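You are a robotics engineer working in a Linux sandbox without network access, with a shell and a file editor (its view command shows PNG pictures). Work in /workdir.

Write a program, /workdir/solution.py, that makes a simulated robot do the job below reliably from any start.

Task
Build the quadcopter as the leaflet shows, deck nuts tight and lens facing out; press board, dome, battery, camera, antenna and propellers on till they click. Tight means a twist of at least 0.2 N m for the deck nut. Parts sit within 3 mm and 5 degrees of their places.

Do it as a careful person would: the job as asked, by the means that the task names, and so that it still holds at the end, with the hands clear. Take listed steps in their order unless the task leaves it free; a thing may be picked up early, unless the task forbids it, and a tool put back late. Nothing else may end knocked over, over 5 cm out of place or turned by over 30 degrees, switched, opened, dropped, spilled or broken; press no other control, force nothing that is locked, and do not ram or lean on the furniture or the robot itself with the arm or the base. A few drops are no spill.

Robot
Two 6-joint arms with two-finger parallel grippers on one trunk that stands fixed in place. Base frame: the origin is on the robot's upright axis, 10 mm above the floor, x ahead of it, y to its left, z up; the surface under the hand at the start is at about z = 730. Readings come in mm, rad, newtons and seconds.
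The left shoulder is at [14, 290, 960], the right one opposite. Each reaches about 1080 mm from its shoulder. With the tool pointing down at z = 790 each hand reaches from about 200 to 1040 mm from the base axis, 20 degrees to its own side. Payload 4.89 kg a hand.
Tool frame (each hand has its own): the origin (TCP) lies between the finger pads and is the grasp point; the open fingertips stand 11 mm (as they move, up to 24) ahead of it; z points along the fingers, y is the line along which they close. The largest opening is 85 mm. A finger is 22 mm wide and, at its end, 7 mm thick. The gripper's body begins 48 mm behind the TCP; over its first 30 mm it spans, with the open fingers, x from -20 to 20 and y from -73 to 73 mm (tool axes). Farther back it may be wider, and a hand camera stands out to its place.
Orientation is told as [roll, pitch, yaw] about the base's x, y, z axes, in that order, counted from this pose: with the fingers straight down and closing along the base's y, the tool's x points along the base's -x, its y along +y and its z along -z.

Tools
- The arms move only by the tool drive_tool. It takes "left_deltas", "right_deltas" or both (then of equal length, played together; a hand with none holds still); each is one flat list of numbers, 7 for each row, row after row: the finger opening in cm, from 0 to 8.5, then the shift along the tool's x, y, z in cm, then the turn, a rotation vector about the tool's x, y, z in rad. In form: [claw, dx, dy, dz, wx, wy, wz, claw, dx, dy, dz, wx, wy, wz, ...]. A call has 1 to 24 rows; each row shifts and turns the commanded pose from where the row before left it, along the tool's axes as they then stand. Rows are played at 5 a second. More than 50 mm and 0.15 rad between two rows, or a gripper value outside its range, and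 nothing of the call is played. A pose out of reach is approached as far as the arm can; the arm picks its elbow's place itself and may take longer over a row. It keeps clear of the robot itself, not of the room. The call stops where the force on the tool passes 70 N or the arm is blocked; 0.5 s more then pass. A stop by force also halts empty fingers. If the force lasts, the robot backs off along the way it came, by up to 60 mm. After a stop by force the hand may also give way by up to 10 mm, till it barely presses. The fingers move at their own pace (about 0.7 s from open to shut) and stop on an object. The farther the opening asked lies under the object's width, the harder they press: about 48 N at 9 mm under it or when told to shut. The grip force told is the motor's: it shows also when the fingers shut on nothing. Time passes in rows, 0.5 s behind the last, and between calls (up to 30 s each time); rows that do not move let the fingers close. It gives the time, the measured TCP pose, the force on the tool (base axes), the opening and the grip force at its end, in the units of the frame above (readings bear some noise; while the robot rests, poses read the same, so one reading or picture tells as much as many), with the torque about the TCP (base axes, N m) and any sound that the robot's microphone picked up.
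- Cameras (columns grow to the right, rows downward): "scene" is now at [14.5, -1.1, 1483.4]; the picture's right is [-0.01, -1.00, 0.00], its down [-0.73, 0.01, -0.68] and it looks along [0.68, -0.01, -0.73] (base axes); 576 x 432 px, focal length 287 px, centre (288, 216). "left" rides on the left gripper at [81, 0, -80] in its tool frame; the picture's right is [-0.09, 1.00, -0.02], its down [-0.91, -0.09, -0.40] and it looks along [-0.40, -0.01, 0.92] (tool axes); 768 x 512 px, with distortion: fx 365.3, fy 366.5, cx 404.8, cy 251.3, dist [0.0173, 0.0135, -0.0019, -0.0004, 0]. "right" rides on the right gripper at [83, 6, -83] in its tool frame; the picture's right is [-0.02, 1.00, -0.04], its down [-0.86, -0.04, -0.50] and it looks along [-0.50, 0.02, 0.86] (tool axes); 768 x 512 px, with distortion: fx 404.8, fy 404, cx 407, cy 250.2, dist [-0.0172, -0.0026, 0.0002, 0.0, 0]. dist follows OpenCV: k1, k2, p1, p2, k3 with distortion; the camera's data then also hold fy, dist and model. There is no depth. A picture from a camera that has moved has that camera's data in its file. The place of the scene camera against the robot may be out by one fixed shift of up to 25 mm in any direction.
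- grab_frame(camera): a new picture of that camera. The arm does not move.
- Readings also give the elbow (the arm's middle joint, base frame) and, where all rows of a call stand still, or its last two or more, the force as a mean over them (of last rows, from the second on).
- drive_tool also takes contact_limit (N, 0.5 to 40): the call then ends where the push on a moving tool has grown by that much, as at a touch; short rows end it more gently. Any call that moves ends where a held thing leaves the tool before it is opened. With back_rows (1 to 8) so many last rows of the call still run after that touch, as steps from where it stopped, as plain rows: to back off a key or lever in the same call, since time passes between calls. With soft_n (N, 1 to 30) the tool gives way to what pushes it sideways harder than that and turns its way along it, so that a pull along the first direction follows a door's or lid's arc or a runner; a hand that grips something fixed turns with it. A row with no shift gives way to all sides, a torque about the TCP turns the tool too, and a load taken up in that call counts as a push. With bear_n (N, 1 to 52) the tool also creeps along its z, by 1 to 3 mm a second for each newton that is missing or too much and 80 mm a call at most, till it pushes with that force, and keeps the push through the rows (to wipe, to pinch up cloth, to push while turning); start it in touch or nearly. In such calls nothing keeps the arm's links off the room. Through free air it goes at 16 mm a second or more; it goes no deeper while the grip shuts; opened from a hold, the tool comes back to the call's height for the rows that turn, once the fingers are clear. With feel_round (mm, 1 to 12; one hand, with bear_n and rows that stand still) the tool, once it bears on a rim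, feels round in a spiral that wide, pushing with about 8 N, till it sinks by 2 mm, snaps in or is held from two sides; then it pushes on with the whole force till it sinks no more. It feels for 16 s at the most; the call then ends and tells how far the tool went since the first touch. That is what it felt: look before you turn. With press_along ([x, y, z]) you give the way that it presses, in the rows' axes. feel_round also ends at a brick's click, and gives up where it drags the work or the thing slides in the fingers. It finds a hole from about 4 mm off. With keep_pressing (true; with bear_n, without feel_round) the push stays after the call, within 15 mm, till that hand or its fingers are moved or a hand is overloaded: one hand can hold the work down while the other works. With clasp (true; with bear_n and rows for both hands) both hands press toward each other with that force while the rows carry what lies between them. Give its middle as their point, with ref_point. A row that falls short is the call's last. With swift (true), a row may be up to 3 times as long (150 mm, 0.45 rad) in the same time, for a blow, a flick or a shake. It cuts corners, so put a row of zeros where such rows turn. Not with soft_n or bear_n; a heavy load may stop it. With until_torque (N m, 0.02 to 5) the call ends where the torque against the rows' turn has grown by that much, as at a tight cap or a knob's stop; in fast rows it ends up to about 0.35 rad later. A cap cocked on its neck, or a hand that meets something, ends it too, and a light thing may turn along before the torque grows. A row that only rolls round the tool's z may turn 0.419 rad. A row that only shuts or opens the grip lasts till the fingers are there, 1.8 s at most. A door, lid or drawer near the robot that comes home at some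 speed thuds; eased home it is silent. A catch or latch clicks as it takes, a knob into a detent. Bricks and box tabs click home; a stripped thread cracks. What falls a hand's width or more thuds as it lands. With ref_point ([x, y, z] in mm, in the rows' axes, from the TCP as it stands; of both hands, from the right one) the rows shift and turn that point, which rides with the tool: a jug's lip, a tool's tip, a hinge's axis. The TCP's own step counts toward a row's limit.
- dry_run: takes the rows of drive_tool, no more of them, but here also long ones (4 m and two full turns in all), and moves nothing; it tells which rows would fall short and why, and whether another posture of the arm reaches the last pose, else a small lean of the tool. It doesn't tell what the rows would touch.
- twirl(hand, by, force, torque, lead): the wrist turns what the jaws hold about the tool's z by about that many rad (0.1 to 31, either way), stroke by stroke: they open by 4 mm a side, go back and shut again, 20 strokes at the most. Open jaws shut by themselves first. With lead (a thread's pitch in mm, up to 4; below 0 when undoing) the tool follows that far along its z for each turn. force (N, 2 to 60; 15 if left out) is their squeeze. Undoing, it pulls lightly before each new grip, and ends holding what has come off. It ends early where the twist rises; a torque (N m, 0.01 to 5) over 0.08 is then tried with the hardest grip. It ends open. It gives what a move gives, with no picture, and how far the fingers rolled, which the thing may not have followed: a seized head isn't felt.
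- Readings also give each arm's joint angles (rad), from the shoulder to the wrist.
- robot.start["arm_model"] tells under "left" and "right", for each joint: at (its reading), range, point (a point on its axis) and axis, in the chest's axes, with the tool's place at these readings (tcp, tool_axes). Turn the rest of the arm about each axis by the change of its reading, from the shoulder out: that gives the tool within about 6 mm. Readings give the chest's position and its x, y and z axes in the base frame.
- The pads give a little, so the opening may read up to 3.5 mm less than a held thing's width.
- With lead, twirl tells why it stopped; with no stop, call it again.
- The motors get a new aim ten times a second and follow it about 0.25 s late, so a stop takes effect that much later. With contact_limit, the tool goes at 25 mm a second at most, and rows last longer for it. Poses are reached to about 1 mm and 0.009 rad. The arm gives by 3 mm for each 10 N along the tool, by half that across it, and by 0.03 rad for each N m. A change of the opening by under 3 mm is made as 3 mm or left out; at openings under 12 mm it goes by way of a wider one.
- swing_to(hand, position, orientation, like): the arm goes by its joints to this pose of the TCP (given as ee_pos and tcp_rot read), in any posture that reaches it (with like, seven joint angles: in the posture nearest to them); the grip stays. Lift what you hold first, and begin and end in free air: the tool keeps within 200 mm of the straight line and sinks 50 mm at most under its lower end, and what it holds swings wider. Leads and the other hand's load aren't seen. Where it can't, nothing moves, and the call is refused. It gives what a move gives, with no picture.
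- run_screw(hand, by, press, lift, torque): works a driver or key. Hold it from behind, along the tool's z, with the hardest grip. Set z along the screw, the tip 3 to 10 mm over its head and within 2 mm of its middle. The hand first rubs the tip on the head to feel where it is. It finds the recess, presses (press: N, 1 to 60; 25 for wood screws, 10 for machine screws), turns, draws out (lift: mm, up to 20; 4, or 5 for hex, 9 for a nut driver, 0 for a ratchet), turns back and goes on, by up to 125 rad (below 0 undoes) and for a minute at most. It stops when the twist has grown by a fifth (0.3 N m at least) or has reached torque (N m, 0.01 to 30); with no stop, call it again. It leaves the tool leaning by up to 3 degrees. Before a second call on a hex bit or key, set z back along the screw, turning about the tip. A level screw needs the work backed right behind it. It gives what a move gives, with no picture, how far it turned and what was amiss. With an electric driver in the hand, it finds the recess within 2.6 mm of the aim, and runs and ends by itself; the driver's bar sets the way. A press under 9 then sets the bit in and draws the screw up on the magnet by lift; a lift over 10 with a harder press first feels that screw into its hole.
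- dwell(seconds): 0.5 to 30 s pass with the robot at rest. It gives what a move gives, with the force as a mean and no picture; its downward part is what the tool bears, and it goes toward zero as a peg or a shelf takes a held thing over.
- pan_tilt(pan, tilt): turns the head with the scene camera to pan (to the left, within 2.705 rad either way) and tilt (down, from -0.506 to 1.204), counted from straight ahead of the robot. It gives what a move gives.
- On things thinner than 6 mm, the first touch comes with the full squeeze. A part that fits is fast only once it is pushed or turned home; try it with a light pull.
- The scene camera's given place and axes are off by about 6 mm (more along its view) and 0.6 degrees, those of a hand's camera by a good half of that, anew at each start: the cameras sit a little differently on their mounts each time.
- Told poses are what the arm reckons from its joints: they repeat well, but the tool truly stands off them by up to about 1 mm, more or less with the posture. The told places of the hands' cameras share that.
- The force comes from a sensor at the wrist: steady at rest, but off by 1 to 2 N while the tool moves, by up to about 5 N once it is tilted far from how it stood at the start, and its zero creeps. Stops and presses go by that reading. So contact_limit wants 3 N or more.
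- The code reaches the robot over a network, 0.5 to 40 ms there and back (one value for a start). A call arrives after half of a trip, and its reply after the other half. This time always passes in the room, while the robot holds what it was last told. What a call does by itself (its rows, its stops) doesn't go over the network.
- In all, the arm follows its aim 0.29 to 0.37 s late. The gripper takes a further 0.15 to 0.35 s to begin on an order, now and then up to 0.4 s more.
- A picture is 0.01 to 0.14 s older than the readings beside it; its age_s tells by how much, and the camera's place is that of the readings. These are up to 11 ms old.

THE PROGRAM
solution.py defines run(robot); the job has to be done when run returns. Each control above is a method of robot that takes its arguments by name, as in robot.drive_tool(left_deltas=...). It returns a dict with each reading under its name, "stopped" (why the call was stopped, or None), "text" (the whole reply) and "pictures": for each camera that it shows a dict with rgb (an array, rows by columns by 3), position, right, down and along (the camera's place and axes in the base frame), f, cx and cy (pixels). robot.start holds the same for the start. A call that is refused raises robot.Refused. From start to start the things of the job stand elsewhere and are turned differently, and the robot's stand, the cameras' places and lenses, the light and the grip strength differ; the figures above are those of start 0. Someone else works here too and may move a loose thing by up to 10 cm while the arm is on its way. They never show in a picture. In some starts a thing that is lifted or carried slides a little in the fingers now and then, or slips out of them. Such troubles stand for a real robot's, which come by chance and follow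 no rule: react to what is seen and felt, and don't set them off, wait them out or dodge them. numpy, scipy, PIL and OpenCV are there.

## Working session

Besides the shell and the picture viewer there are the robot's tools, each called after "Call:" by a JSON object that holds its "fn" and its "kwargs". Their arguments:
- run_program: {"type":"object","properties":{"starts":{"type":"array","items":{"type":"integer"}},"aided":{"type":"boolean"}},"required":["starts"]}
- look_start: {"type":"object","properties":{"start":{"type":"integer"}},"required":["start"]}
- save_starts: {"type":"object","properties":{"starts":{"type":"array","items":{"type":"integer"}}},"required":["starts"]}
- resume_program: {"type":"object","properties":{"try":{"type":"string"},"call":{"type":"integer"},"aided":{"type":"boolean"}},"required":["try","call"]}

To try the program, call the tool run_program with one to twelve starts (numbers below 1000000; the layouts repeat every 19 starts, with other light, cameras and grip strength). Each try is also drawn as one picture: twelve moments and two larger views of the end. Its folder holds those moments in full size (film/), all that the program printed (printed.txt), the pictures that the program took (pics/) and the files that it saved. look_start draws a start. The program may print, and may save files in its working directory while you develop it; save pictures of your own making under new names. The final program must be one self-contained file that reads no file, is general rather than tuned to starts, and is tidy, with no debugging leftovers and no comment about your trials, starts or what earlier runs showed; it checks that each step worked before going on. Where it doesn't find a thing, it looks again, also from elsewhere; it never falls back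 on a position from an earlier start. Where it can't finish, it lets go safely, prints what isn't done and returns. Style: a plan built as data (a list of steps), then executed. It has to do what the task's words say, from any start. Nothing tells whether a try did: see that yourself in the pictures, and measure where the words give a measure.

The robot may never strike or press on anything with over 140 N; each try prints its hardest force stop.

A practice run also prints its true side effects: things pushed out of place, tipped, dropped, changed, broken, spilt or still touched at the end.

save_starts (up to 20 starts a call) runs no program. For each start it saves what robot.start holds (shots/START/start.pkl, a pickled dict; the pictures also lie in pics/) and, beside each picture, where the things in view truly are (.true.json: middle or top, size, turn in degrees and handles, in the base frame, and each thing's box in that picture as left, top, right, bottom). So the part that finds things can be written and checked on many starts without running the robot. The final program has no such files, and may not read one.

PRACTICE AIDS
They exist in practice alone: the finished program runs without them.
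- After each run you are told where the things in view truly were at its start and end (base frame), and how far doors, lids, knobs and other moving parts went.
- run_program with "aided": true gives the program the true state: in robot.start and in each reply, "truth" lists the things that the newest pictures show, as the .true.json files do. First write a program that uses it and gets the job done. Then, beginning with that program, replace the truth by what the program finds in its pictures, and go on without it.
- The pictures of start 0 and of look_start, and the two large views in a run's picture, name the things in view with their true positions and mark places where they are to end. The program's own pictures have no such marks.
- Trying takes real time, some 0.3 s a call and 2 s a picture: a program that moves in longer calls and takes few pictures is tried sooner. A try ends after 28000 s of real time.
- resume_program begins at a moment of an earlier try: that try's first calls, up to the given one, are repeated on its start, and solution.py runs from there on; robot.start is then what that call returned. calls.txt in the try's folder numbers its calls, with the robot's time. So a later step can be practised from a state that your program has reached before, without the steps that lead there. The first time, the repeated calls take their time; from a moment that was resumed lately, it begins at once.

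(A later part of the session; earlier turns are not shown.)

```bash
cd /workdir; cat src/i_plan.py
```

```text
# ----------------------------------------------------------------------------
# The plan
# ----------------------------------------------------------------------------

TRIES = 10


@dataclass(frozen=True)
class Step:
    text: str
    action: callable
    seat: Seat = None


def make_plan():
    """The steps in the leaflet's order. The frame's x points to its camera bay."""
    motors = ((YELLOW_ARM, YELLOW_PROPELLER, 45), (RED_ARM, RED_PROPELLER, 135), (YELLOW_ARM, YELLOW_PROPELLER, -135), (RED_ARM, RED_PROPELLER, -45))
    arms = [Seat(kind, turn(z=np.radians(angle)) @ shift(HOLES_RADIUS, 0, FRAME_TOP), 7.5, 3.2) for kind, _, angle in motors]
    plate = Seat(PLATE, shift(z=ARM_TOP), 10.5, 3.2)
    nuts = [Seat(NUT, shift(sign * STUD_X, 0, DECK_TOP), 5.2, 7) for sign in SIGNS]
    clicking = [Seat(BOARD, shift(z=BOSS_TOP - ARM_TOP), 6, 4, plate),
                Seat(DOME, shift(z=DECK_TOP - ARM_TOP), 4.5, 3, plate),
                Seat(ANTENNA, shift(ANTENNA_X, 0, FRAME_TOP) @ turn(z=np.pi / 2), 8, 5, tips=True),
                Seat(CAMERA, shift(CAMERA_X, 0, FRAME_TOP), 4.8, 3.3, tips=True, bay=(10, 10)),
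                Seat(BATTERY, shift(BATTERY_X, 0, FRAME_TOP) @ turn(z=np.pi / 2), 4.8, 3.3, tips=True, bay=(28, 12))]
    clicking += [Seat(kind, shift(MOTOR_RADIUS - HOLES_RADIUS, 0, MOTOR_TOP - FRAME_TOP), 7.8, 5, arm) for (_, kind, _), arm in zip(motors, arms)]
    return [Step("find the parts", lambda builder, _: builder.get_bearings()),
            Step("set out the frame", Builder.set_out),
            *(Step(f"lay a {seat.kind.name} on the frame", Builder.lay, seat) for seat in (*arms, plate)),
            *(Step("screw a deck nut on", Builder.screw_on, seat) for seat in nuts),
            Step("look the clamped arms over", Builder.measure),
            *(Step(f"press the {seat.kind.name} on", Builder.press_on, seat) for seat in clicking)]


def run(robot):
    builder, plan, done, setbacks = Builder(robot), make_plan(), set(), Counter()
    dbg_begin(builder, plan, done)  #DBG

    def left():
        return [step for step in plan if step not in done or step.seat and step.seat not in builder.fitted]

    def attempt(action, *arguments):
        try:
            action(*arguments)
        except (Setback, robot.Refused) as setback:
            print(f"Setback: {setback}")
            dbg_setback(setback)  #DBG
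            return False
        return True

    in_order = True
    in_order = OPT.get("in_order", True)  #DBG
    while left() and setbacks[step := left()[0]] < TRIES:
        dbg_step(builder, step, in_order)  #DBG
        if not in_order:
            in_order = attempt(builder.recover)
        elif in_order := attempt(step.action, builder, step.seat):
            done.add(step)
        setbacks[step] += not in_order
    if left():
        any(attempt(builder.stand_clear) for _ in range(3))
        print("Not done:", "; ".join(step.text for step in left()))
    for hand in builder.hands:
        attempt(builder.travel, hand, hand.parking)
```

```bash
cd /workdir; cat src/g_handle.py
```

```text
# ----------------------------------------------------------------------------
# Looking about, and moving parts about the table
# ----------------------------------------------------------------------------

TABLE_Z = 735.0  # only a first guess
CARRY = 72.0  # the hand and its load travel this high above the table
STATIONS = ((480, 500), (690, 420), (690, 150), (680, -120), (480, -60), (480, 220))  # survey places, y to the hand's own side
SURVEY_Z = 1030.0
ASPECTS = ((-1.5, 0), (-0.7, -0.4), (0, 0.25), (0.7, -0.4), (1.5, 0))  # the hand's yaw and pitch for close pictures
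SIGHT = np.array([-np.sin(0.28), 0.0, np.cos(0.28)])  # where a hand's camera sees best, in the tool's axes
LEANS = np.radians([0, 20, -20, 38, -38, 50, -50, 62, -62, 74, -74])  # of the tool from the vertical
MARGIN = 9.0  # the fingers open this much wider than the part


@dataclass
class Way:
    """How a hand takes a part, where it puts it, and which parts are in its way."""
    cost: float
    hand: Hand
    part: Part
    grip: np.ndarray
    width: float
    goal: np.ndarray
    blockers: list


NO_WAY = Way(np.inf, *[None] * 6)


class Handler:
    """Both hands, and what they know of the table."""

    def __init__(self, robot):
        self.hands = [Hand(robot, "right", -1), Hand(robot, "left", 1)]
        self.table = Table(TABLE_Z, 1.0)
        self.active = self.hands[0]
        self.loose = [kind for kind in LOOSE for _ in range(kind.count)]
        self.site = np.zeros_like(self.table.mat)  # the cells to keep clear for building
        self.snags = []  # tool poses at which a grasp has failed

    @property
    def frame(self):
        """The frame with all that is fitted to it, as one part."""
        return next((part for part in self.table.parts if part.kind is FRAME), None)

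    @property
    def missing(self):
        """The kinds of the loose parts whose places are not known."""
        return list((Counter(self.loose) - Counter(part.kind for part in self.table.parts)).elements())

    # Moving

    def travel(self, hand, pose, opening=None):
        """Go to a tool pose by a route over everything on the table, with the other hand out of the way."""
        for other in self.hands:
            if other is not hand and not other.steadying and pose is not hand.parking and apart(other.pose, other.parking)[0] > 20:
                self.travel(other, other.parking)
        self.active, points = hand, self.bulk(hand)
        height = max(self.over(hand, tool)[2, 3] for tool in [hand.aim, *hand.route(pose, 0, 0)])

        def room(poses):
            return min(self.table.room(apply(tool, points[::5])).min() for tool in poses)

        wanted = min(10.0, room([shift(z=max(0.0, height - end[2, 3])) @ end for end in (hand.aim, pose)]) - 1)
        for lift, bow in ((0, 0), (0, 60), (0, 140), (WALL_HEIGHT - CARRY + 20, 0)):
            route = hand.route(pose, height + lift, bow)
            if room([pose] * (len(route) < 2) + [tool for tool in route if tool[2, 3] > height - 1] or [pose]) >= wanted:
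                break
        stopped = hand.drive(route, opening, rest=1)
        if not stopped and 2 < apart(hand.pose, pose)[0] < 20:
            stopped = hand.line(pose, rest=1)
        if stopped or apart(hand.pose, pose)[0] > 5:
            hand.feel(shift(*60 * unit(hand.home - hand.pose[:3, 3])) @ hand.pose)
            raise Setback(f"the {hand.side} hand did not get where it was sent ({stopped or 'it fell short'})")

    def bulk(self, hand):
        """Points on a hand and its load, in the tool's axes."""
        load = [apply(hand.held.pose, hand.held.shape.corners)] if hand.held else []
        return np.vstack([hand.outline(hand.width), oblong(11, 12, fingertip(0)), *load])

    def over(self, hand, pose):
        """The tool pose at travelling height above a pose."""
        return shift(z=self.table.z + CARRY - apply(pose, self.bulk(hand))[:, 2].min()) @ pose

    def viewpoint(self, hand, target, yaw, pitch):
        """A free tool pose within reach from which the hand's camera sees a point from close by, or None."""
        pose = turn(z=yaw) @ DOWN @ turn(y=pitch)
        pose[:3, 3] = target - pose[:3, :3] @ (hand.mount[:3, 3] + 220 * SIGHT)
        pose[2, 3] = max(pose[2, 3], self.over(hand, pose)[2, 3] + 10)
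        for _ in range(14):
            if hand.chain.solve(pose) is None:
                pose = shift(*15 * unit(hand.home[:2] - pose[:2, 3]), 10) @ pose
            elif self.table.room(apply(pose, hand.outline(WIDE))).min() < 20:
                pose = shift(-12, 0, 10) @ pose
            else:
                return pose
        return None

    # Looking

    def look_from(self, hand, poses):
        views = []
        for pose in poses:
            if pose is not None:
                self.travel(hand, pose, WIDE)
                views.append(hand.look())
        return views

    def look_over(self, hand):
        """Pictures of the hand's half of the table."""
        return self.look_from(hand, [shift(x, hand.sign * y, SURVEY_Z) @ DOWN for x, y in STATIONS])

    def look_round(self, hand, point):
        """Close pictures of a point from several sides."""
        return self.look_from(hand, [self.viewpoint(hand, point, yaw, pitch) for yaw, pitch in ASPECTS])

    def get_bearings(self):
        """Find the frame, and on it the cameras' true places, the kit's size and the table's height; then find the rest."""
        surveys = [self.look_over(hand) for hand in self.hands]
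        views = sum(surveys, [])
        rough = spot_frame(views, TABLE_Z)
        if rough is None:
            raise Setback("the frame is not to be seen")
        self.table.outline([Sheet(view, TABLE_Z) for view in views])
        fits = []
        for hand, survey in zip(self.hands[::-1], surveys[::-1]):
            close = self.look_round(hand, apply(rough, (-11, 0, 14)))
            hand.correction, pose, scale, score = calibrate(in_sight(close + survey, sized_frame(1.0), rough), rough)
            dbg("calibrated", hand.side, P6(hand.correction), P6(pose), scale, score)  #DBG
            if score < 0.25:
                raise Setback("the pictures of the frame do not agree")
            fits.append((pose[2, 3], scale))
            for view in survey:
                view.pose = view.told @ hand.correction
        self.table = Table(*np.mean(fits, axis=0))
        self.table.parts = [Part(FRAME, self.table.shapes[FRAME], levelled(pose, self.table.z))]
        sheets = [Sheet(view, self.table.z) for view in views]
        self.table.outline(sheets)
        self.table.spot(self.loose, sheets)
        self.table.outline(sheets)
        self.table.chart(sheets)
        dbg_table(self)  #DBG

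    def review(self, views):
        """Bring the known parts' poses up to date with new pictures, and forget those parts that are gone."""
        for part in list(self.table.parts):
            near = in_sight(views, part.shape, part.pose, 0.6)[:3]
            if len(near) < 2 or self.table.follow(part, near):
                continue
            if part.kind is not FRAME:
                self.table.parts.remove(part)
            else:
                self.refind(part, near)

    def refind(self, frame, views):
        """Find the frame after it has moved. With its arms on, it looks much the same after each quarter turn."""
        self.table.parts.remove(frame)
        fit = Part(FRAME, frame.shape, frame.pose, score=0.0)
        for span, swing in ((30, 0.6), (130, np.pi)):
            pose = align(views, frame.shape, frame.pose, span, 1.5 + span / 50, swing) if fit.score < SURE else fit.pose
            poses = [align(views, frame.shape, pose @ turn(z=k * np.pi / 2), 5, 1, 0.06) for k in range(4)]
            fit = max(fit, *(self.table.settle(replace(frame, pose=pose), views) for pose in poses), key=lambda part: part.score)
        dbg("REFIND", fit.score, P6(inverse(frame.pose) @ fit.pose))  #DBG
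        if fit.score < FAIR and (found := Hunt(self.table, views, frame.middle).find(FRAME, frame.shape)):
            fit = self.table.settle(found, views)
        self.table.parts.append(fit if fit.score > FAIR else frame)

    def examine(self, place):
        """Look closely at what lies about a place, and hunt there for the missing parts. Gives the doubtful finds."""
        hand = max(self.hands, key=lambda hand: hand.sign * place[1] + 120 * (hand is self.active))
        dbg("EXAMINE", place)  #DBG
        views, doubtful = self.look_round(hand, np.r_[place[:2], self.table.z + 20]), []
        self.review(views)
        for kind in self.missing if views else ():
            if found := Hunt(self.table, views, place, self.snags).find(kind, self.table.shapes[kind]):
                (self.table.parts if found.score > CLEAR else doubtful).append(replace(self.table.settle(found, views), score=found.score))
        return doubtful

    def survey(self, sought=None, doubtful=()):
        """Look the whole table over again; then, while parts are missing, look closely wherever one of them may be.
        If a kind is sought and not clearly found, the best doubtful find has to do."""
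        views = [view for hand in self.hands for view in self.look_over(hand)]
        self.review(views)
        sheets = [Sheet(view, self.table.z) for view in views]
        self.table.chart(sheets)
        for place in self.table.leads(self.missing, sheets)[:5] + [self.frame.middle]:
            if self.missing:
                doubtful = [*doubtful, *self.examine(place)]
        if found := best((part.score, part) for part in doubtful if part.kind is sought and sought in self.missing):
            self.table.parts.append(found[1])
        self.table.chart(sheets)
        dbg_table(self)  #DBG

    def parts_of(self, kind):
        if not any(part.kind is kind for part in self.table.parts):
            self.survey(kind)
        parts = [part for part in self.table.parts if part.kind is kind]
        if not parts:
            raise Setback(f"no {kind.name} is to be seen")
        return parts

    # Choosing a hand and a grip

    def grips(self, listed):
        """Tool poses in a part's axes, each with its width."""
        scale = self.table.scale
        return [(shift(x * scale, 0, z * scale + fingertip(width * scale)) @ turn(z=np.radians(angle + flip)) @ DOWN, width * scale)
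                for x, z, width, angle in listed for flip in (0, 180)]

    def pinches(self, part):
        """Like grips, but from all sides, for a part that lies anyhow."""
        level = np.arctan2(part.pose[2, 0], -part.pose[2, 1])
        for x, z, width, axis in part.kind.pinches:
            point, width = apply(part.pose, self.table.scale * np.array([x, 0, z])), self.table.scale * width
            lines = [(part.pose @ turn(z=level + np.radians(angle)))[:3, 0] for angle in ALL_ROUND] if axis == ROUND else [part.pose[:3, axis]]
            shut, opened = gripper(round(width)), gripper(round(width + MARGIN))
            for line, sign, lean, depth in itertools.product([line for line in lines if abs(line[2]) < 0.75], SIGNS, LEANS, (2.5, 7)):
                square, along = shift(*point), unit(line * line[2] - UP)
                square[:3, :3] = np.column_stack([np.cross(sign * line, along), sign * line, along])
                for aside in (5 * np.sin(2 * lean), 5, -5):
                    tool = square @ turn(y=lean) @ shift(aside, 0, depth - fingertip(width))
                    tool = shift(z=max(0.0, self.table.z + 1 - apply(tool, np.vstack([shut.corners, opened.corners]))[:, 2].min())) @ tool
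                    across, _, ahead = apply(inverse(tool), point)
                    points = apply(inverse(tool) @ part.pose, part.shape.points)
                    gap = min(part.distance(apply(tool, opened.points)).min(), opened.distance(points).min(), shut.distance(points).min() + 1.5)
                    if abs(across) < 10 and ahead < fingertip(width) - 0.5 and gap > 0.3:
                        yield inverse(part.pose) @ tool, width
                        break

    def strain(self, hand, pose, opening, part):
        """How awkward it is to come at a part with the tool at a pose, and which other parts the hand would touch."""
        joints, points = hand.chain.solve(pose), apply(pose, hand.outline(opening))
        if joints is None or any(hand.chain.solve(near) is None for near in (shift(z=CARRY + 20) @ pose, pose @ shift(z=-CARRY))):
            return np.inf, []
        wrist = np.vstack([joint + lathe([(45, -55), (60, 0)], sides=8) for joint in hand.chain.forward(joints)[1][3:5]])
        cost, blockers = 0.02 * joints[-1] ** 2 + 2 * max(0.0, 1 - self.table.room(np.vstack([points, wrist])).min() / 12) ** 2, []
        points = np.vstack([points - back * pose[:3, 2] for back in (0, CARRY / 2, CARRY)])
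        points = points[points[:, 2] < self.table.z + CARRY]
        leeway = np.interp(norm(points - pose[:3, 3]), (30, 100), (0, 9))
        if wrist[:, 2].min() < self.table.z + CARRY or (points[:, 2] - leeway < self.table.z + 0.2).any():
            return np.inf, []
        for other in self.table.around(pose[:3, 3], part, reach=100 + 150 * tilt(pose @ DOWN)):
            gap, beside = ((other.distance(points + lift * UP) - leeway).min(initial=99) for lift in (0, 4))
            cost += min(2, max(0, 1 - beside / 5)) ** 2 - 0.5 * min(0, gap)
            if gap < (0.3 if other.kind is FRAME else 1.5):
                blockers.append(other)
        return cost + 10 * len(blockers) + 100 * (self.frame in blockers), blockers

    def grasps(self, part, grips):
        """The ways to take a part, as yet with no goal."""
        for hand, (grip, width) in itertools.product(self.hands, grips):
            cost, blockers = self.strain(hand, part.pose @ grip, width + MARGIN, part)
            cost += 0.3 * (hand is not self.active)
            cost += sum(3 * (distance < 8 and angle < 0.4) for distance, angle in (apart(snag, part.pose @ grip) for snag in self.snags))
            if cost < np.inf:
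                yield Way(cost, hand, part, grip, width, None, blockers)

    def onward(self, way, goal, extra=0.0):
        """The way with a goal."""
        cost, blockers = self.strain(way.hand, goal @ way.grip, way.width + MARGIN, way.part)
        return replace(way, cost=way.cost + cost + extra, goal=goal, blockers=way.blockers + blockers)

    def free_spots(self, part, place):
        """Places off the site where there is room to put a part down, from the handiest one on."""
        taken = (self.site | ~self.table.mat | (self.table.clutter < 8) | (self.table.wall < 50)).astype(np.uint8)
        for other in self.table.parts:
            if other is not part or not part.rests:
                paint(taken, apply(other.pose, other.shape.corners))
        lack = np.maximum(0, part.shape.radius + 28 - distances(taken > 0))
        cost = norm(GRID - place[:2]) + 0.7 * norm(GRID - [580, np.clip(place[1], -300, 300)]) + 15 * lack + 1e4 * (lack > 18)
        for _ in range(8):
            spot = GRID.reshape(-1, 2)[cost.argmin()]
            if cost.min() < 1e4:
                yield spot
            cost[norm(GRID - spot) < 60] = np.inf

    def upturned(self, way, lean):
        """The way with, as its goal, the pose on the table that is as upright as a tool with that lean can make it."""
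        rest = way.part.kind.rests[0]
        spin = swivel((rest @ way.grip)[:3, 2], -UP)
        left = max(0.0, norm(spin) - lean)
        goal = turn(*unit(spin) * left) @ rest @ shift(*-way.part.shape.middle)
        tool, bottom = goal @ way.grip, apply(goal, way.part.shape.corners)[:, 2].min()
        fingers = np.vstack([gripper(round(way.width + margin)).corners for margin in (0, MARGIN)])
        drop = max(0.0, bottom + 0.5 - apply(tool, fingers)[:, 2].min())
        cost = 1.5 * (left > 0) + 4 * left + 0.3 * drop + abs(tool[2, 1]) + 2 + tool[2, 2] + (way.part.pose @ way.grip)[2, 2]
        return replace(way, cost=way.cost + cost, goal=shift(z=self.table.z + drop - bottom) @ goal)

    def way_up(self, part, grips, spots, found=NO_WAY):
        """The best way to put a part on one of some spots, newly turned and as upright as may be, if it beats a found one."""
        drafts = [self.upturned(way, lean) for way in self.grasps(part, grips) for lean in LEANS[3::2]]
        for way in sorted({(way.hand, way.goal.tobytes(), way.grip.tobytes()): way for way in drafts}.values(), key=lambda way: way.cost)[:80]:
            for (rank, spot), angle in itertools.product(enumerate(spots), np.arange(8) * np.pi / 4):
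                goal = shift(*spot) @ turn(z=angle) @ way.goal
                extra = 0.3 * rank + 0.5 * (np.abs(goal - part.pose)[:3, :3].max() < 0.5)
                if way.cost + extra < found.cost - 0.05:
                    found = cheapest([found, self.onward(way, goal, extra)]) or found
        return found

    def way_aside(self, part):
        """The best way to a free spot, or None. It brings the part upright or, where that is hard, turns it so that it is easier."""
        spots = list(self.free_spots(part, part.middle))
        plain = self.way_up(part, self.grips(part.kind.grips * (tilt(part.pose) < 0.6)), spots)
        if plain.cost < 1.5:
            return plain
        pinches = list(self.pinches(part))
        ways = [self.way_up(part, pinches, spots, replace(plain, cost=plain.cost - 1))]
        lift = cheapest(replace(way, cost=way.cost + tilt(part.pose @ way.grip @ DOWN) + 2) for way in self.grasps(part, pinches))
        if lift and spots and not part.upright and ways[0].cost > lift.cost + 1:
            lying = self.table.rested(part.kind, shift(*-part.middle) @ part.pose)
            for goal in (shift(*spots[0]) @ turn(z=angle) @ lying for angle in np.arange(5) * 0.4 * np.pi):
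                ways.append(self.onward(lift, goal, self.way_up(replace(part, pose=goal), pinches, spots[:2]).cost))
        return cheapest(ways)

    # Taking and putting down

    def pick(self, way):
        """Take a part, and see how it sits in the hand."""
        hand, part = way.hand, way.part
        dbg("pick", part.kind.name, hand.side, way.cost, P6(part.pose), "grip", P6(way.grip @ DOWN))  #DBG
        tool, views = part.pose @ way.grip, []

        def snag(reason):
            self.snags.append(part.pose @ way.grip)
            self.table.parts.remove(part)
            hand.lost = part
            return Setback(reason)

        try:
            self.travel(hand, tool @ shift(z=-np.clip((self.over(hand, tool) - tool)[2, 3], 45, CARRY)), way.width + MARGIN)
        except Setback as setback:
            raise snag(setback) from None
        for standoff in (min(36, fingertip(way.width) + 6 - apply(inverse(way.grip), part.shape.corners)[:, 2].min()), 0):
            views.append(hand.look())
            if not self.table.follow(part, views, least=FAIR if part.rests else FAINT) or not self.table.shows(views[-1], part):
                raise snag(f"the {part.kind.name} is not where it was")
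            if hand.feel(part.pose @ way.grip @ shift(z=-standoff)) > 2.2:
                raise snag(f"the fingers met something on their way to the {part.kind.name}")
        if hand.clamp(way.width, (30 if part.upright else 8) * (part.kind is DOME)) > (3 if part.upright else 5.5):
            raise snag(f"the {part.kind.name} is not well between the fingers")
        view = hand.look()
        self.table.follow(part, [view], 2, least=FAINT)
        self.table.parts.remove(part)
        hand.held, hand.held_width = replace(part, pose=inverse(view.tool) @ part.pose), hand.width
        dbg("in hand", P6(way.grip @ hand.held.pose))  #DBG
        out = self.way_out(hand)
        if out.any():
            hand.feel(shift(*out) @ hand.aim)
        hand.rise(20)

    def way_out(self, hand):
        """The shortest level shift after which the held part can be lifted without catching on another."""
        points = apply(hand.pose, np.vstack([apply(hand.held.pose, hand.held.shape.points[::3]), hand.outline(hand.width)]))
        points, others = points[points[:, 2] < self.table.z + CARRY], self.table.around(hand.pose[:3, 3])

        def catches(out):
            path = [*np.linspace(0, out, 5)[1:], *(out + height * UP for height in range(4, 40, 4))]
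            return sum((other.distance(points + step) < -1).sum() for step in path for other in others)

        if catches(np.zeros(3)) < 4:
            return np.zeros(3)
        return min(lathe([(0, 0), (8, 1), (16, 1), (28, 1), (45, 1)], sides=12)[11:], key=lambda out: catches(out) + 0.2 * norm(out))

    def regard(self, hand):
        """Take a picture and update from it how the part sits in the hand; give the view, with that part as a blocker."""
        view, part = hand.look(), hand.held
        pose, pads = view.tool @ part.pose, view.tool @ turn(x=np.pi / 2)
        found = refine([view], [(part.shape, pose)], (1, 0.001, 1, 1e-5, 1e-5, 1e-5), axes=pads)
        score = edge_score([view], part.shape, found) / part.kind.crisp
        dbg("regard", score, P6(inverse(view.tool) @ found @ inverse(part.pose)))  #DBG
        if score < CLEAR or apart(pose, found)[0] > 0.5:
            fits = [(score, found)]
            for axes, span, twist in ((pads, 8, 0.01), (view.tool, 1.5, 0.2)):
                slid = align([view], part.shape, pose, span, 0.8, 0.25, axes=axes)
                slid = refine([view], [(part.shape, slid)], (1, 2, 0.3, 0.002, twist, 0.1), axes=pads, prior=pose)
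                dbg("slid?", edge_score([view], part.shape, slid) / part.kind.crisp, P6(inverse(view.tool) @ slid @ inverse(part.pose)))  #DBG
                doubt = 0.05 + 0.03 * apart(found, slid)[0]
                fits.append((edge_score([view], part.shape, slid) / part.kind.crisp - doubt, slid))
            score, found = best(fits)
            dbg("SLID", score, P6(inverse(view.tool) @ found @ inverse(part.pose)))  #DBG
        if score < FAINT:
            raise Setback(f"the {part.kind.name} has shifted in the fingers")
        part.pose = inverse(view.tool) @ found
        view.blockers.append((part.shape, found, 1.0))
        return view

    def let_go(self, hand):
        """Open the fingers and draw them back; give the part as it should then lie."""
        part = hand.part_with()
        hand.grip(hand.held_width + MARGIN)
        hand.back_off(40)
        return part

    def release(self, hand):
        """Let a part go on the table, and see how it comes to lie."""
        part = self.let_go(hand)
        steady = part.kind is FRAME or (part.pose @ inverse(part.kind.rests[0]))[2, 2] > 0.97
        if steady:
            self.table.parts.append(part)
        if not steady or not self.table.follow(part, [hand.look()]):
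            self.examine(part.middle)

    def swing_up(self, hand):
        """Lead a lightly held part that stands askew on the table round its foot, till it will fall upright."""
        pose = hand.pose @ hand.held.pose
        foot, pads = min(apply(pose, hand.held.shape.corners), key=lambda corner: corner[2]), apply(pose, 10 * UP)
        arc = [apply(turn(*share * swivel(pose[:3, 2], UP)), pads - foot) + foot - pads for share in np.linspace(0, 0.7, 14)]
        hand.drive([shift(*step - 2 * UP) @ hand.aim for step in arc], rest=1)
        hand.ease()

    def move(self, way, depth=0):
        """Carry out a way, or else clear the first part that is in it."""
        for blocker in way.blockers:
            if blocker.kind is not FRAME and depth < 3:
                return self.set_aside(blocker, depth + 1)
        hand = way.hand
        self.pick(way)
        self.travel(hand, self.over(hand, way.goal @ way.grip))
        self.regard(hand)
        tool = way.goal @ inverse(hand.held.pose)
        dbg("put", P6(way.goal), np.degrees(tilt(way.goal)), np.degrees(tilt(tool @ DOWN)))  #DBG
        if hand.feel(shift(z=5) @ tool) > 2 or hand.feel(shift(z=-4) @ tool, 8) > 8:
            raise Setback(f"something is in the way of the {way.part.kind.name}")
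        if way.part.kind is DOME and tilt(way.goal) > 0.6:
            self.swing_up(hand)
        self.release(hand)
        if self.missing and not way.part.rests and way.part.kind is PLATE:
            self.examine(way.part.middle)

    def set_aside(self, part, depth=0):
        way = self.way_aside(part)
        if way is None:
            raise Setback(f"there is no way to move the {part.kind.name}")
        self.move(way, depth)

    def stand_clear(self):
        """Get the hands off the work and empty."""
        for hand in sorted(self.hands, key=lambda hand: hand.steadying):
            hand.take(hand.robot.dwell(seconds=0.5))
            hand.resync()
            hand.steadying = False
            if norm(hand.force) > 5:
                hand.ease()
            if not hand.held and hand.opening < hand.width - 2:
                hand.grip(hand.width + MARGIN)
            hand.rise(max(0.0, (self.over(hand, hand.aim) - hand.aim)[2, 3]))
        for hand in self.hands:
            if hand.held:
                self.unload(hand)

    def unload(self, hand):
        """Carry what the hand holds, however it hangs, to a free spot; lower it till it touches, and let go."""
        middle, size = apply(hand.pose, hand.held.middle), hand.held.shape.radius
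        hand.rise(size)
        for spot in self.free_spots(hand.held, middle):
            pose = self.over(hand, shift(*spot - middle[:2]) @ hand.pose)
            if self.strain(hand, shift(z=5 - CARRY) @ pose, hand.width + MARGIN, None)[0] < 5:
                self.travel(hand, shift(z=size) @ pose)
                break
        hand.feel(shift(z=-CARRY - 10) @ self.over(hand, hand.aim), 15)
        self.release(hand)

    def recover(self):
        """After a setback: get the hands clear, and find out how things lie now."""
        lost, self.active.lost = self.active.lost, None
        place = lost.middle if lost else self.active.pose[:3, 3]
        if lost and lost.kind is FRAME:
            self.table.parts.append(replace(lost, pose=levelled(lost.pose, self.table.z)))
        self.stand_clear()
        if self.frame:
            doubtful = self.examine(place)
            if not lost or lost.kind in self.missing:
                self.survey(lost and lost.kind, doubtful)


def cheapest(ways):
    return min((way for way in ways if way.cost < np.inf), key=lambda way: way.cost, default=None)
```

```bash
cd /workdir; cat src/f_hand.py src/b_parts.py
```

```text
# ----------------------------------------------------------------------------
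# The hands
# ----------------------------------------------------------------------------

DOWN = np.diag([-1.0, 1.0, -1.0, 1.0])
WIDE = 85.0
GIVE = np.array([0.17, 0.17, 0.38])  # mm per newton, along the tool's axes


class Setback(Exception):
    """Something did not go as planned; the step is tried afresh."""


def fingertip(opening):
    """How far the fingertips stand ahead of the TCP."""
    return float(np.interp(opening, [0, 20, 30, 40, 50, 60, 70, 85], [23.6, 23.6, 23.1, 22.1, 20.7, 18.7, 16.1, 10.8]))


@cache
def gripper(opening):
    tip, half = fingertip(opening), opening / 2
    solids = [lathe([(40, -280), (40, -90)], sides=12), np.vstack([oblong(16, 42, -90), oblong(16, 42, -70), oblong(16, 22, -48)])]
    for sign in SIGNS:
        solids.append(block(11, 3.3, tip - 38, tip, (0, sign * (half + 3.3))))
        solids.append(block(9, 3.2, tip - 42, tip - 6.5, (0, sign * (half + 9.8))))
        link = [(half, tip - 38), (half + 13, tip - 39), (half + 29, tip - 44), (half + 31, tip - 55),
                (62 + 0.2 * half, -62 - 0.6 * half), (8, -70)]
        solids.append(np.array([(x, sign * y, z) for x in (-18, 18) for y, z in link]))
    return Shape(solids, pitch=4)


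class Chain:
    """An arm's kinematics."""

    def __init__(self, model, chest, parking):
        self.used = np.flatnonzero(norm(np.array(model["axis"])) > 0.5)
        self.at, self.limits = np.array(model["at"])[self.used], np.array(model["range"])[self.used]
        self.points = apply(chest, np.array(model["point"])[self.used])
        self.axes = unit(np.array(model["axis"])[self.used] @ chest[:3, :3].T)
        self.tool = chest @ shift(*model["tcp"]) @ turn(*rotvec(np.array(model["tool_axes"]).T))
        self.twin = parking[None, :3, 3] * [1, -1, 1]  # points on the other arm, which is parked as this one's mirror image
        self.twin = np.vstack([self.twin, self.forward(self.solve(parking))[1] * [1, -1, 1]])

    def forward(self, joints):
        motion, points, axes = np.eye(4), [], []
        for point, axis, angle in zip(self.points, self.axes, joints - self.at):
            points.append(apply(motion, point))
            axes.append(motion[:3, :3] @ axis)
            step = turn(*axis * angle)
            step[:3, 3] = point - step[:3, :3] @ point
            motion = motion @ step
        return motion @ self.tool, np.array(points), np.array(axes)

    def solve(self, pose):
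        """Joint angles for a tool pose in the posture that the arm works in, or None if that is out of easy reach."""
        joints = self.at.copy()
        for _ in range(30):
            tool, points, axes = self.forward(joints)
            error = np.r_[(pose[:3, 3] - tool[:3, 3]) / 400, np.cross(tool[:3, 2], pose[:3, 2])]
            if norm(error) < 1e-3:
                break
            rates = np.c_[np.cross(axes, tool[:3, 3] - points) / 400, axes].T
            step = rates.T @ np.linalg.solve(rates @ rates.T + 1e-3 * np.eye(6), error)
            joints += step * min(1.0, 0.5 / np.abs(step).max())
        else:
            return None
        joints[-1] = wrap(joints[-1] + heading(inverse(tool) @ pose) * np.sign(axes[-1] @ tool[:3, 2]))
        inside = ((joints > self.limits[:, 0] + 0.1) & (joints < self.limits[:, 1] - 0.1)).all()
        clear = norm(points[3:, None] - self.twin).min() > 200
        return joints if inside and clear and np.sin(joints[2]) > 0.3 and np.sin(joints[4]) > 0.4 else None


class Hand:
    """One arm with its gripper and camera."""

    def __init__(self, robot, side, sign):
        self.robot, self.side, self.sign, self.reply = robot, side, sign, robot.start
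        self.parking = shift(330, sign * 560, 1020) @ DOWN
        self.home = np.array([600, sign * 300, 1000])  # here the arm moves most freely
        self.chain = Chain(robot.start["arm_model"][side], shift(*robot.start["chest position"]), self.parking)
        self.aim = self.pose
        self.opening = WIDE
        self.correction = np.eye(4)
        self.mounts = [inverse(self.pose) @ View(robot.start["pictures"][side]).told]
        self.heard = ""
        self.held = None  # a part, with its pose in the tool's axes
        self.held_width = 0.0
        self.lost = None  # a part that the fingers have missed or dropped, with its last known pose
        self.steadying = False  # it holds the frame down for the other hand

    def reading(self, name):
        return np.array(self.reply[f"{self.side}_{name}"], float)

    @property
    def pose(self):
        angles = Rotation.from_euler("xyz", self.reading("tcp_rot")).as_rotvec()
        return shift(*self.reading("ee_pos")) @ turn(*angles) @ DOWN

    @property
    def width(self):
        return float(self.reading("grip_width"))

    @property
    def wrist(self):
        """The last joint's angle, counted about the tool's z."""
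        return self.reading("joint angles")[-1] * np.sign(self.chain.axes[-1] @ self.chain.tool[:3, 2])

    @property
    def force(self):
        return self.reading("ft_force")

    @property
    def twist(self):
        return self.reading("torque")[2]

    @property
    def mount(self):
        """The camera's told pose in the tool's axes."""
        mean = np.mean(self.mounts[:12], axis=0)
        return shift(*mean[:3, 3]) @ turn(*rotvec(mean))

    def outline(self, opening):
        """Points on the gripper and its camera, in the tool's axes."""
        return np.vstack([gripper(round(opening)).points, apply(self.mount, block(22, 22, -35, 3))])

    def take(self, reply):
        self.reply = reply
        self.heard += f" {reply.get('heard', '')}"
        dbg_reply(self, reply)  #DBG
        return reply["stopped"]

    def drive(self, poses, opening=None, rest=0, **options):
        """Play tool poses, one for each row, and some rows of rest. Gives the reason if the move was stopped."""
        if opening is not None:
            self.opening = float(np.clip(opening, 0, WIDE))
        poses = list(poses) or [self.aim]
        poses += poses[-1:] * rest
        stopped = None
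        for chunk in np.array_split(poses, -(-len(poses) // 24)):
            rows = []
            for pose in chunk:
                step = inverse(self.aim) @ pose
                rows += [self.opening / 10, *step[:3, 3] / 10, *rotvec(step)]
                self.aim = pose
            stopped = self.take(self.robot.drive_tool(**{f"{self.side}_deltas": [float(x) for x in rows]}, **options))
            if stopped:
                break
        if stopped or "bear_n" in options or "soft_n" in options:
            self.resync()
        elif norm(self.force) < 2.5:
            miss = inverse(self.aim) @ self.pose
            self.aim = self.aim @ nudge(np.r_[miss[:3, 3] * (norm(miss[:3, 3]) > 1.1), rotvec(miss) * (norm(rotvec(miss)) > 0.01)])
        if self.held and (self.width < 0.5 * self.held_width or "left the tool" in (stopped or "")):
            self.lost = self.part_with()
            raise Setback(f"the {self.lost.kind.name} has slipped out of the fingers")
        return stopped

    def part_with(self):
        """Count the hand as empty. Gives the part that it held, with its pose in the room."""
        part, self.held = self.held, None
        return replace(part, pose=self.pose @ part.pose, rests=True)

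    def resync(self):
        """Take the commanded pose from the readings, allowing for how far the arm gives."""
        push = -self.pose[:3, :3].T @ self.force
        self.aim = self.pose @ shift(*GIVE * push * (norm(push) > 4))

    def line(self, pose, speed=200.0, **options):
        """Move straight to a tool pose, at a speed in mm a second."""
        start = self.aim
        spin = rotvec(inverse(start) @ pose)
        way = pose[:3, 3] - start[:3, 3]
        rows = int(max(1, np.ceil(max(norm(way) * 5 / speed, norm(spin) / 0.14))))
        return self.drive([shift(*way * t) @ start @ turn(*spin * t) for t in np.arange(1, rows + 1) / rows], **options)

    def feel(self, pose, speed=25.0):
        """Move straight to a tool pose but stop at a touch. Gives how far short that has left the tool."""
        for _ in range(2):
            if self.line(pose, speed, rest=1, contact_limit=4):
                return apart(self.pose, pose)[0]
            if apart(self.aim, pose)[0] < 1:
                break
        return 0.0

    def back_off(self, distance):
        return self.line(self.aim @ shift(z=-distance), 60)

    def rise(self, height, speed=60.0):
        return self.line(shift(z=height) @ self.aim, speed)

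    def roll(self, wrist, rate=0.4, **options):
        """Turn about the tool's z, by so many rad a row, till the wrist stands as told."""
        angle = wrist - self.wrist
        return self.drive([self.aim @ turn(z=t) for t in np.linspace(0, angle, 2 + int(abs(angle) / rate))[1:]], **options)

    def bearing(self, force):
        """Options for bearing down. The push leans toward the shoulder, since the arm gives outward under it."""
        inward = unit((self.chain.points[0] - self.aim[:3, 3]) * [1, 1, 0])
        return {"bear_n": force, "press_along": [float(x) for x in unit(0.13 * inward - UP) @ self.aim[:3, :3]]}

    def bear(self, force, rows=4, **options):
        self.drive([], rest=rows, **self.bearing(force), **options)

    def ease(self):
        """End a push."""
        if norm(self.force) > 15:
            self.bear(2)
        self.line(self.pose, rest=1)

    def grip(self, opening):
        self.drive([], opening, rest=3)

    def clamp(self, width, enough=0):
        """Shut the fingers; if some force is enough, only step by step till they have it. Gives how far they are off a width."""
        for opening in (width - 4, width - 7.5, 0) if enough and width else (0,):
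            self.grip(opening)
            if self.reading("grasp_force") > enough:
                break
        return abs(self.width + (2.8 if enough else 1.3) - width)

    def route(self, pose, height, bow):
        """Tool poses that go up to a height, across with the joints' own turn and a bow toward the robot, and to a pose."""
        goal = self.chain.solve(pose)
        if goal is None:
            raise Setback("a pose is out of reach")
        now = self.reading("joint angles")[self.chain.used]
        first, last = (shift(z=max(0.0, height - end[2, 3])) @ end for end in (self.aim, pose))
        misses = [rotvec(inverse(self.chain.forward(joints)[0]) @ end) for joints, end in ((now, first), (goal, last))]
        fine = [shift(z=z) @ self.aim for z in np.arange(0, first[2, 3] - self.aim[2, 3], 3.0)]
        for angle in np.linspace(0, np.pi, int(3 + max(apart(first, last)[0] / 3 + bow, np.abs(goal - now).sum() / 0.015))):
            t = (1 - np.cos(angle)) / 2
            between = self.chain.forward(now + t * (goal - now))[0] @ turn(*(1 - t) * misses[0] + t * misses[1])
            between[:3, 3] = (1 - t) * first[:3, 3] + t * last[:3, 3] - [bow * np.sin(angle), 0, 0]
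            fine.append(between)
        fine += [shift(z=z) @ pose for z in np.arange(0, last[2, 3] - pose[2, 3], 3.0)[::-1]]
        rows = [self.aim]
        for here, ahead in zip(fine, fine[1:]):
            distance, angle = apart(rows[-1], ahead)
            if distance > 45 or angle > 0.145 or abs(ahead[2, 3] - rows[-1][2, 3]) > 25:
                rows.append(here)
        return rows[1:] + [pose]

    def look(self):
        view = View(self.robot.grab_frame(camera=self.side)["pictures"][self.side], self.correction)
        self.mounts.append(inverse(self.pose) @ view.told)
        view.tool = view.told @ inverse(self.mount)
        view.blockers = [(gripper(round(self.width)), view.tool, 1.0)]
        dbg_view(self, view)  #DBG
        return view


# ----------------------------------------------------------------------------
# The kit at its nominal size; each part's axes stand upright as it sits when fitted
# ----------------------------------------------------------------------------

SIGNS = (1, -1)
CORNERS = tuple(itertools.product(SIGNS, SIGNS))
FRAME_TOP, ARM_TOP, DECK_TOP, BOSS_TOP, MOTOR_TOP = 14.0, 22.0, 27.0, 31.0, 38.2
HOLES_RADIUS, MOTOR_RADIUS = 30.5, 110.0
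STUD_X, CAMERA_X, BATTERY_X, ANTENNA_X = 39.0, 68.0, -69.0, -95.0


def post(radius, bottom, top, at):
    return lathe([(radius, bottom), (radius, top - 0.9), (radius - 0.7, top)], at, 12)


def hole(radius, top, x=0.0):
    return ring(radius, top, (x, 0), 12), bore(radius, 0, (x, 0))


def frame_solids():
    side = [(82, 16), (50, 35), (-85, 35), (-104, 9)]
    outline = side + [(x, -y) for x, y in side[::-1]]
    top = FRAME_TOP
    solids = [post(2.4, top, top + 7.5, np.array(corner) * radius / np.sqrt(2)) for radius in (23, 38) for corner in CORNERS]
    solids += [post(2.3, top, top + 18.5, (sign * STUD_X, 0)) for sign in SIGNS] + [post(3, top, top + 8, (ANTENNA_X, 0))]
    for x, half_x, half_y in ((CAMERA_X, 11.9, 11.9), (BATTERY_X, 13.9, 29.9)):
        for sign in SIGNS:
            solids.append(block(0.95, half_y + 0.95, top, top + 4.8, (x + sign * half_x, 0)))
            solids.append(block(half_x + 0.95, 0.95, top, top + 4.8, (x, sign * half_y)))
    marks = [oblong(3.7, 2.2, top + 0.1, (x, sign * 5)) for x in (CAMERA_X, BATTERY_X) for sign in SIGNS]
    return solids, marks + [slab(outline, top, top)[:8]], [slab(outline, 0, top)]


def arm_solids():
    motor = (MOTOR_RADIUS - HOLES_RADIUS, 0)
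    solids = [slab(mirrored([(-14.5, 8.05), (motor[0], 8.05)]), 0, 8), lathe([(14, 0), (14, 8)], motor, 32),
              lathe([(11.95, 9.4), (11.95, 23.2), (11, 24.2)], motor, 32), post(2, 24.2, 32, motor)]
    marks = [*hole(2.7, 8, 7.5), *hole(2.7, 8, -7.5), oblong(22, 2.65, 8.3, (47.5, 0))]
    return solids, marks, [lathe([(5.5, -14), (7.2, 0)], motor, 12), lathe([(10.7, 8), (10.7, 9.4)], motor, 12)]


def plate_solids():
    outline = [(i * (39 + 12 * np.cos(t)), j * (16 + 12 * np.sin(t))) for i, j in CORNERS for t in np.linspace(0, np.pi / 2, 5)]
    solids = [slab(outline, 0, 5), lathe([(21.7, 5), (21.7, 8), (20.7, 9)], sides=40)]
    solids += [post(1.5, 9, 15, 10 * np.array(corner)) for corner in CORNERS]
    return solids, [*hole(2.75, 5, STUD_X), *hole(2.75, 5, -STUD_X)], []


def nut_solids():
    return [lathe([(10.05, 5), (10.05, 14)], sides=40), lathe([(6, 0), (6, 5)])], hole(2.7, 14), []


def board_solids():
    feet = [lathe([(4, 0), (4, 7)], 10 * np.array(corner), 16) for corner in CORNERS]
    return feet, [oblong(14, 14, 8.6)], [block(14, 14, 7, 8.6), block(4.2, 4.2, 8.6, 10.8)]


def dome_solids():
    shell = lathe([(24.9, 0), (24.9, 16), (21.7, 25.3), (17.3, 29.1), (12, 31.7), (1, 34)], sides=40)
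    return [shell], [ring(22.05, 0.4, sides=40), ring(20.25, 23.75, sides=40), ring(0.85, 34), ring(22.05, sides=40)[::-1]], []


def battery_solids():
    return [block(28.05, 12.05, 0, 21, bevel=2)], [oblong(22, 8.9, 21)], []


def camera_solids():
    lens = apply(shift(z=13) @ turn(y=np.pi / 2), lathe([(6, 10), (6, 19)], sides=20))
    return [block(10, 10, 0, 22, bevel=1.5), lens], [], []


def antenna_solids():
    return [lathe([(7.55, 0), (7.55, 8.6)], sides=6), lathe([(7.3, 8.6), (6.3, 14.5), (5.5, 17)]),
            lathe([(6.3, 10), (6.3, 29.9), (4, 34)])], [bore(3.2, 0)], []


def propeller_solids(hand):
    blade = []
    for x, half in ((7.6, 3.9), (18.3, 7.1), (28.5, 7.6), (38.7, 5.8), (44.9, 3)):
        pitch = hand * (0.625 - 0.0098 * x)
        blade += [(x, sign * half * np.cos(pitch), 5 + sign * half * np.sin(pitch)) for sign in SIGNS]
        blade += [(x, 0, 5 + sign * 0.8) for sign in SIGNS]
    hub = lathe([(7.95, 0), (7.95, 10.1), (6.65, 13.3), (3.6, 15.4), (0.3, 16)])
    return [hub] + [apply(turn(z=angle), blade) for angle in (0, np.pi)], [bore(2.3, 0)], []


def tipped(*degrees):
    """Orientations, each tipped about x and y by a pair of angles."""
    return tuple(turn(x=np.radians(x)) @ turn(y=np.radians(y)) for x, y in degrees)


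@dataclass(frozen=True, eq=False)
class Kind:
    name: str
    solids: tuple
    count: int
    folds: int  # it looks alike so many times in a turn about its z; 0 if it is round
    crisp: float  # its usual edge score
    tint: tuple  # hue, tolerance and least saturation of the patch by which it is spotted; empty if it is grey
    patch: tuple  # that patch's middle (x, z) in the part's axes, its area and its share of the part's outline
    grips: tuple  # from above: the fingertips' x and z, the width between them, and the hand's turn in degrees
    pinches: tuple  # from any side: their middle's x and z, their width, and the axis along which the fingers close
    rests: tuple = tipped((0, 0))  # how it lies on the bare table
    leans: tuple = ()  # how it may lie on other things


RED, YELLOW, ORANGE, GOLD = (355, 22, 0.22), (56, 14, 0.25), (24, 14, 0.35), (38, 16, 0.35)
GREEN, BLUE, PURPLE = (140, 45, 0.15), (222, 24, 0.25), (280, 35, 0.1)
ALL_ROUND = range(0, 180, 30)
X, Y, Z, ROUND = range(4)
FRAME = Kind("frame", frame_solids(), 1, 1, 0.42, (), (-11, 7, 13500, 0.9), ((-8, 3, 70, 0),),
             ((-8, 7, 70, Y), (-76, 7, 70, Y)))
RED_ARM = Kind("red arm", arm_solids(), 2, 1, 0.56, RED, (79.5, 23, 550, 0.15), ((12, 1, 16, 0),),
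               ((0, 4, 16, Y), (24, 4, 16, Y), (48, 4, 16, Y), (45, 4, 8, Z), (79.5, 19, 24, ROUND)), tipped((0, -8.9)), tipped((0, 0)))
YELLOW_ARM = replace(RED_ARM, name="yellow arm", tint=YELLOW)
PLATE = Kind("deck plate", plate_solids(), 1, 2, 0.5, GREEN, (0, 5, 6000, 0.9), ((0, 0.8, 56, 0),),
             ((0, 2.5, 56, Y), (25, 2.5, 56, Y), (-25, 2.5, 56, Y), (0, 8.2, 43.4, ROUND)),
             leans=tipped((0, 12), (0, -12), (14, 0), (-14, 0)))
NUT = Kind("deck nut", nut_solids(), 2, 0, 0.58, (), (0, 8, 800, 0.9),
           tuple((0, 4, 20, angle) for angle in ALL_ROUND), ((0, 10, 20, ROUND),))
BOARD = Kind("board", board_solids(), 1, 1, 0.45, PURPLE, (0, 8, 800, 0.6),
             ((0, 1.5, 28, 0), (0, 1.5, 28, 90)), ((0, 6, 28, X), (0, 6, 28, Y)))
DOME = Kind("dome", dome_solids(), 1, 0, 0.38, (), (0, 12, 3000, 0.9),
            tuple((0, 4, 50, angle) for angle in ALL_ROUND), ((0, 10, 50, ROUND),))
BATTERY = Kind("battery", battery_solids(), 1, 2, 0.6, BLUE, (0, 14, 1900, 0.7),
               ((0, 7, 56, 90),), ((0, 13, 56, X), (0, 13, 24, Y)))
CAMERA = Kind("camera", camera_solids(), 1, 1, 0.52, ORANGE, (0, 14, 650, 0.8), ((0, 7, 20, 0),), ((0, 14, 20, Y), (4.5, 13, 29, X)))
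ANTENNA = Kind("antenna", antenna_solids(), 1, 6, 0.54, GOLD, (0, 4.3, 170, 0.2),
               tuple((0, 17, 12.6, angle) for angle in ALL_ROUND), ((0, 24, 12.6, ROUND), (0, 4, 14, ROUND), (0, 17, 34, Z)),
               tipped((0, 0), (0, 94)))
RED_PROPELLER = Kind("red propeller", propeller_solids(1), 2, 2, 0.64, RED, (0, 7, 1100, 0.9),
                     ((0, 1, 16, 0),), ((0, 6, 16, Y), (0, 8, 16, Z), (27, 5, 14, Y), (-27, 5, 14, Y)))
YELLOW_PROPELLER = replace(RED_PROPELLER, name="yellow propeller", solids=propeller_solids(-1), tint=YELLOW)
LOOSE = (PLATE, RED_ARM, YELLOW_ARM, RED_PROPELLER, YELLOW_PROPELLER, BATTERY, CAMERA, BOARD, NUT, DOME, ANTENNA)
```

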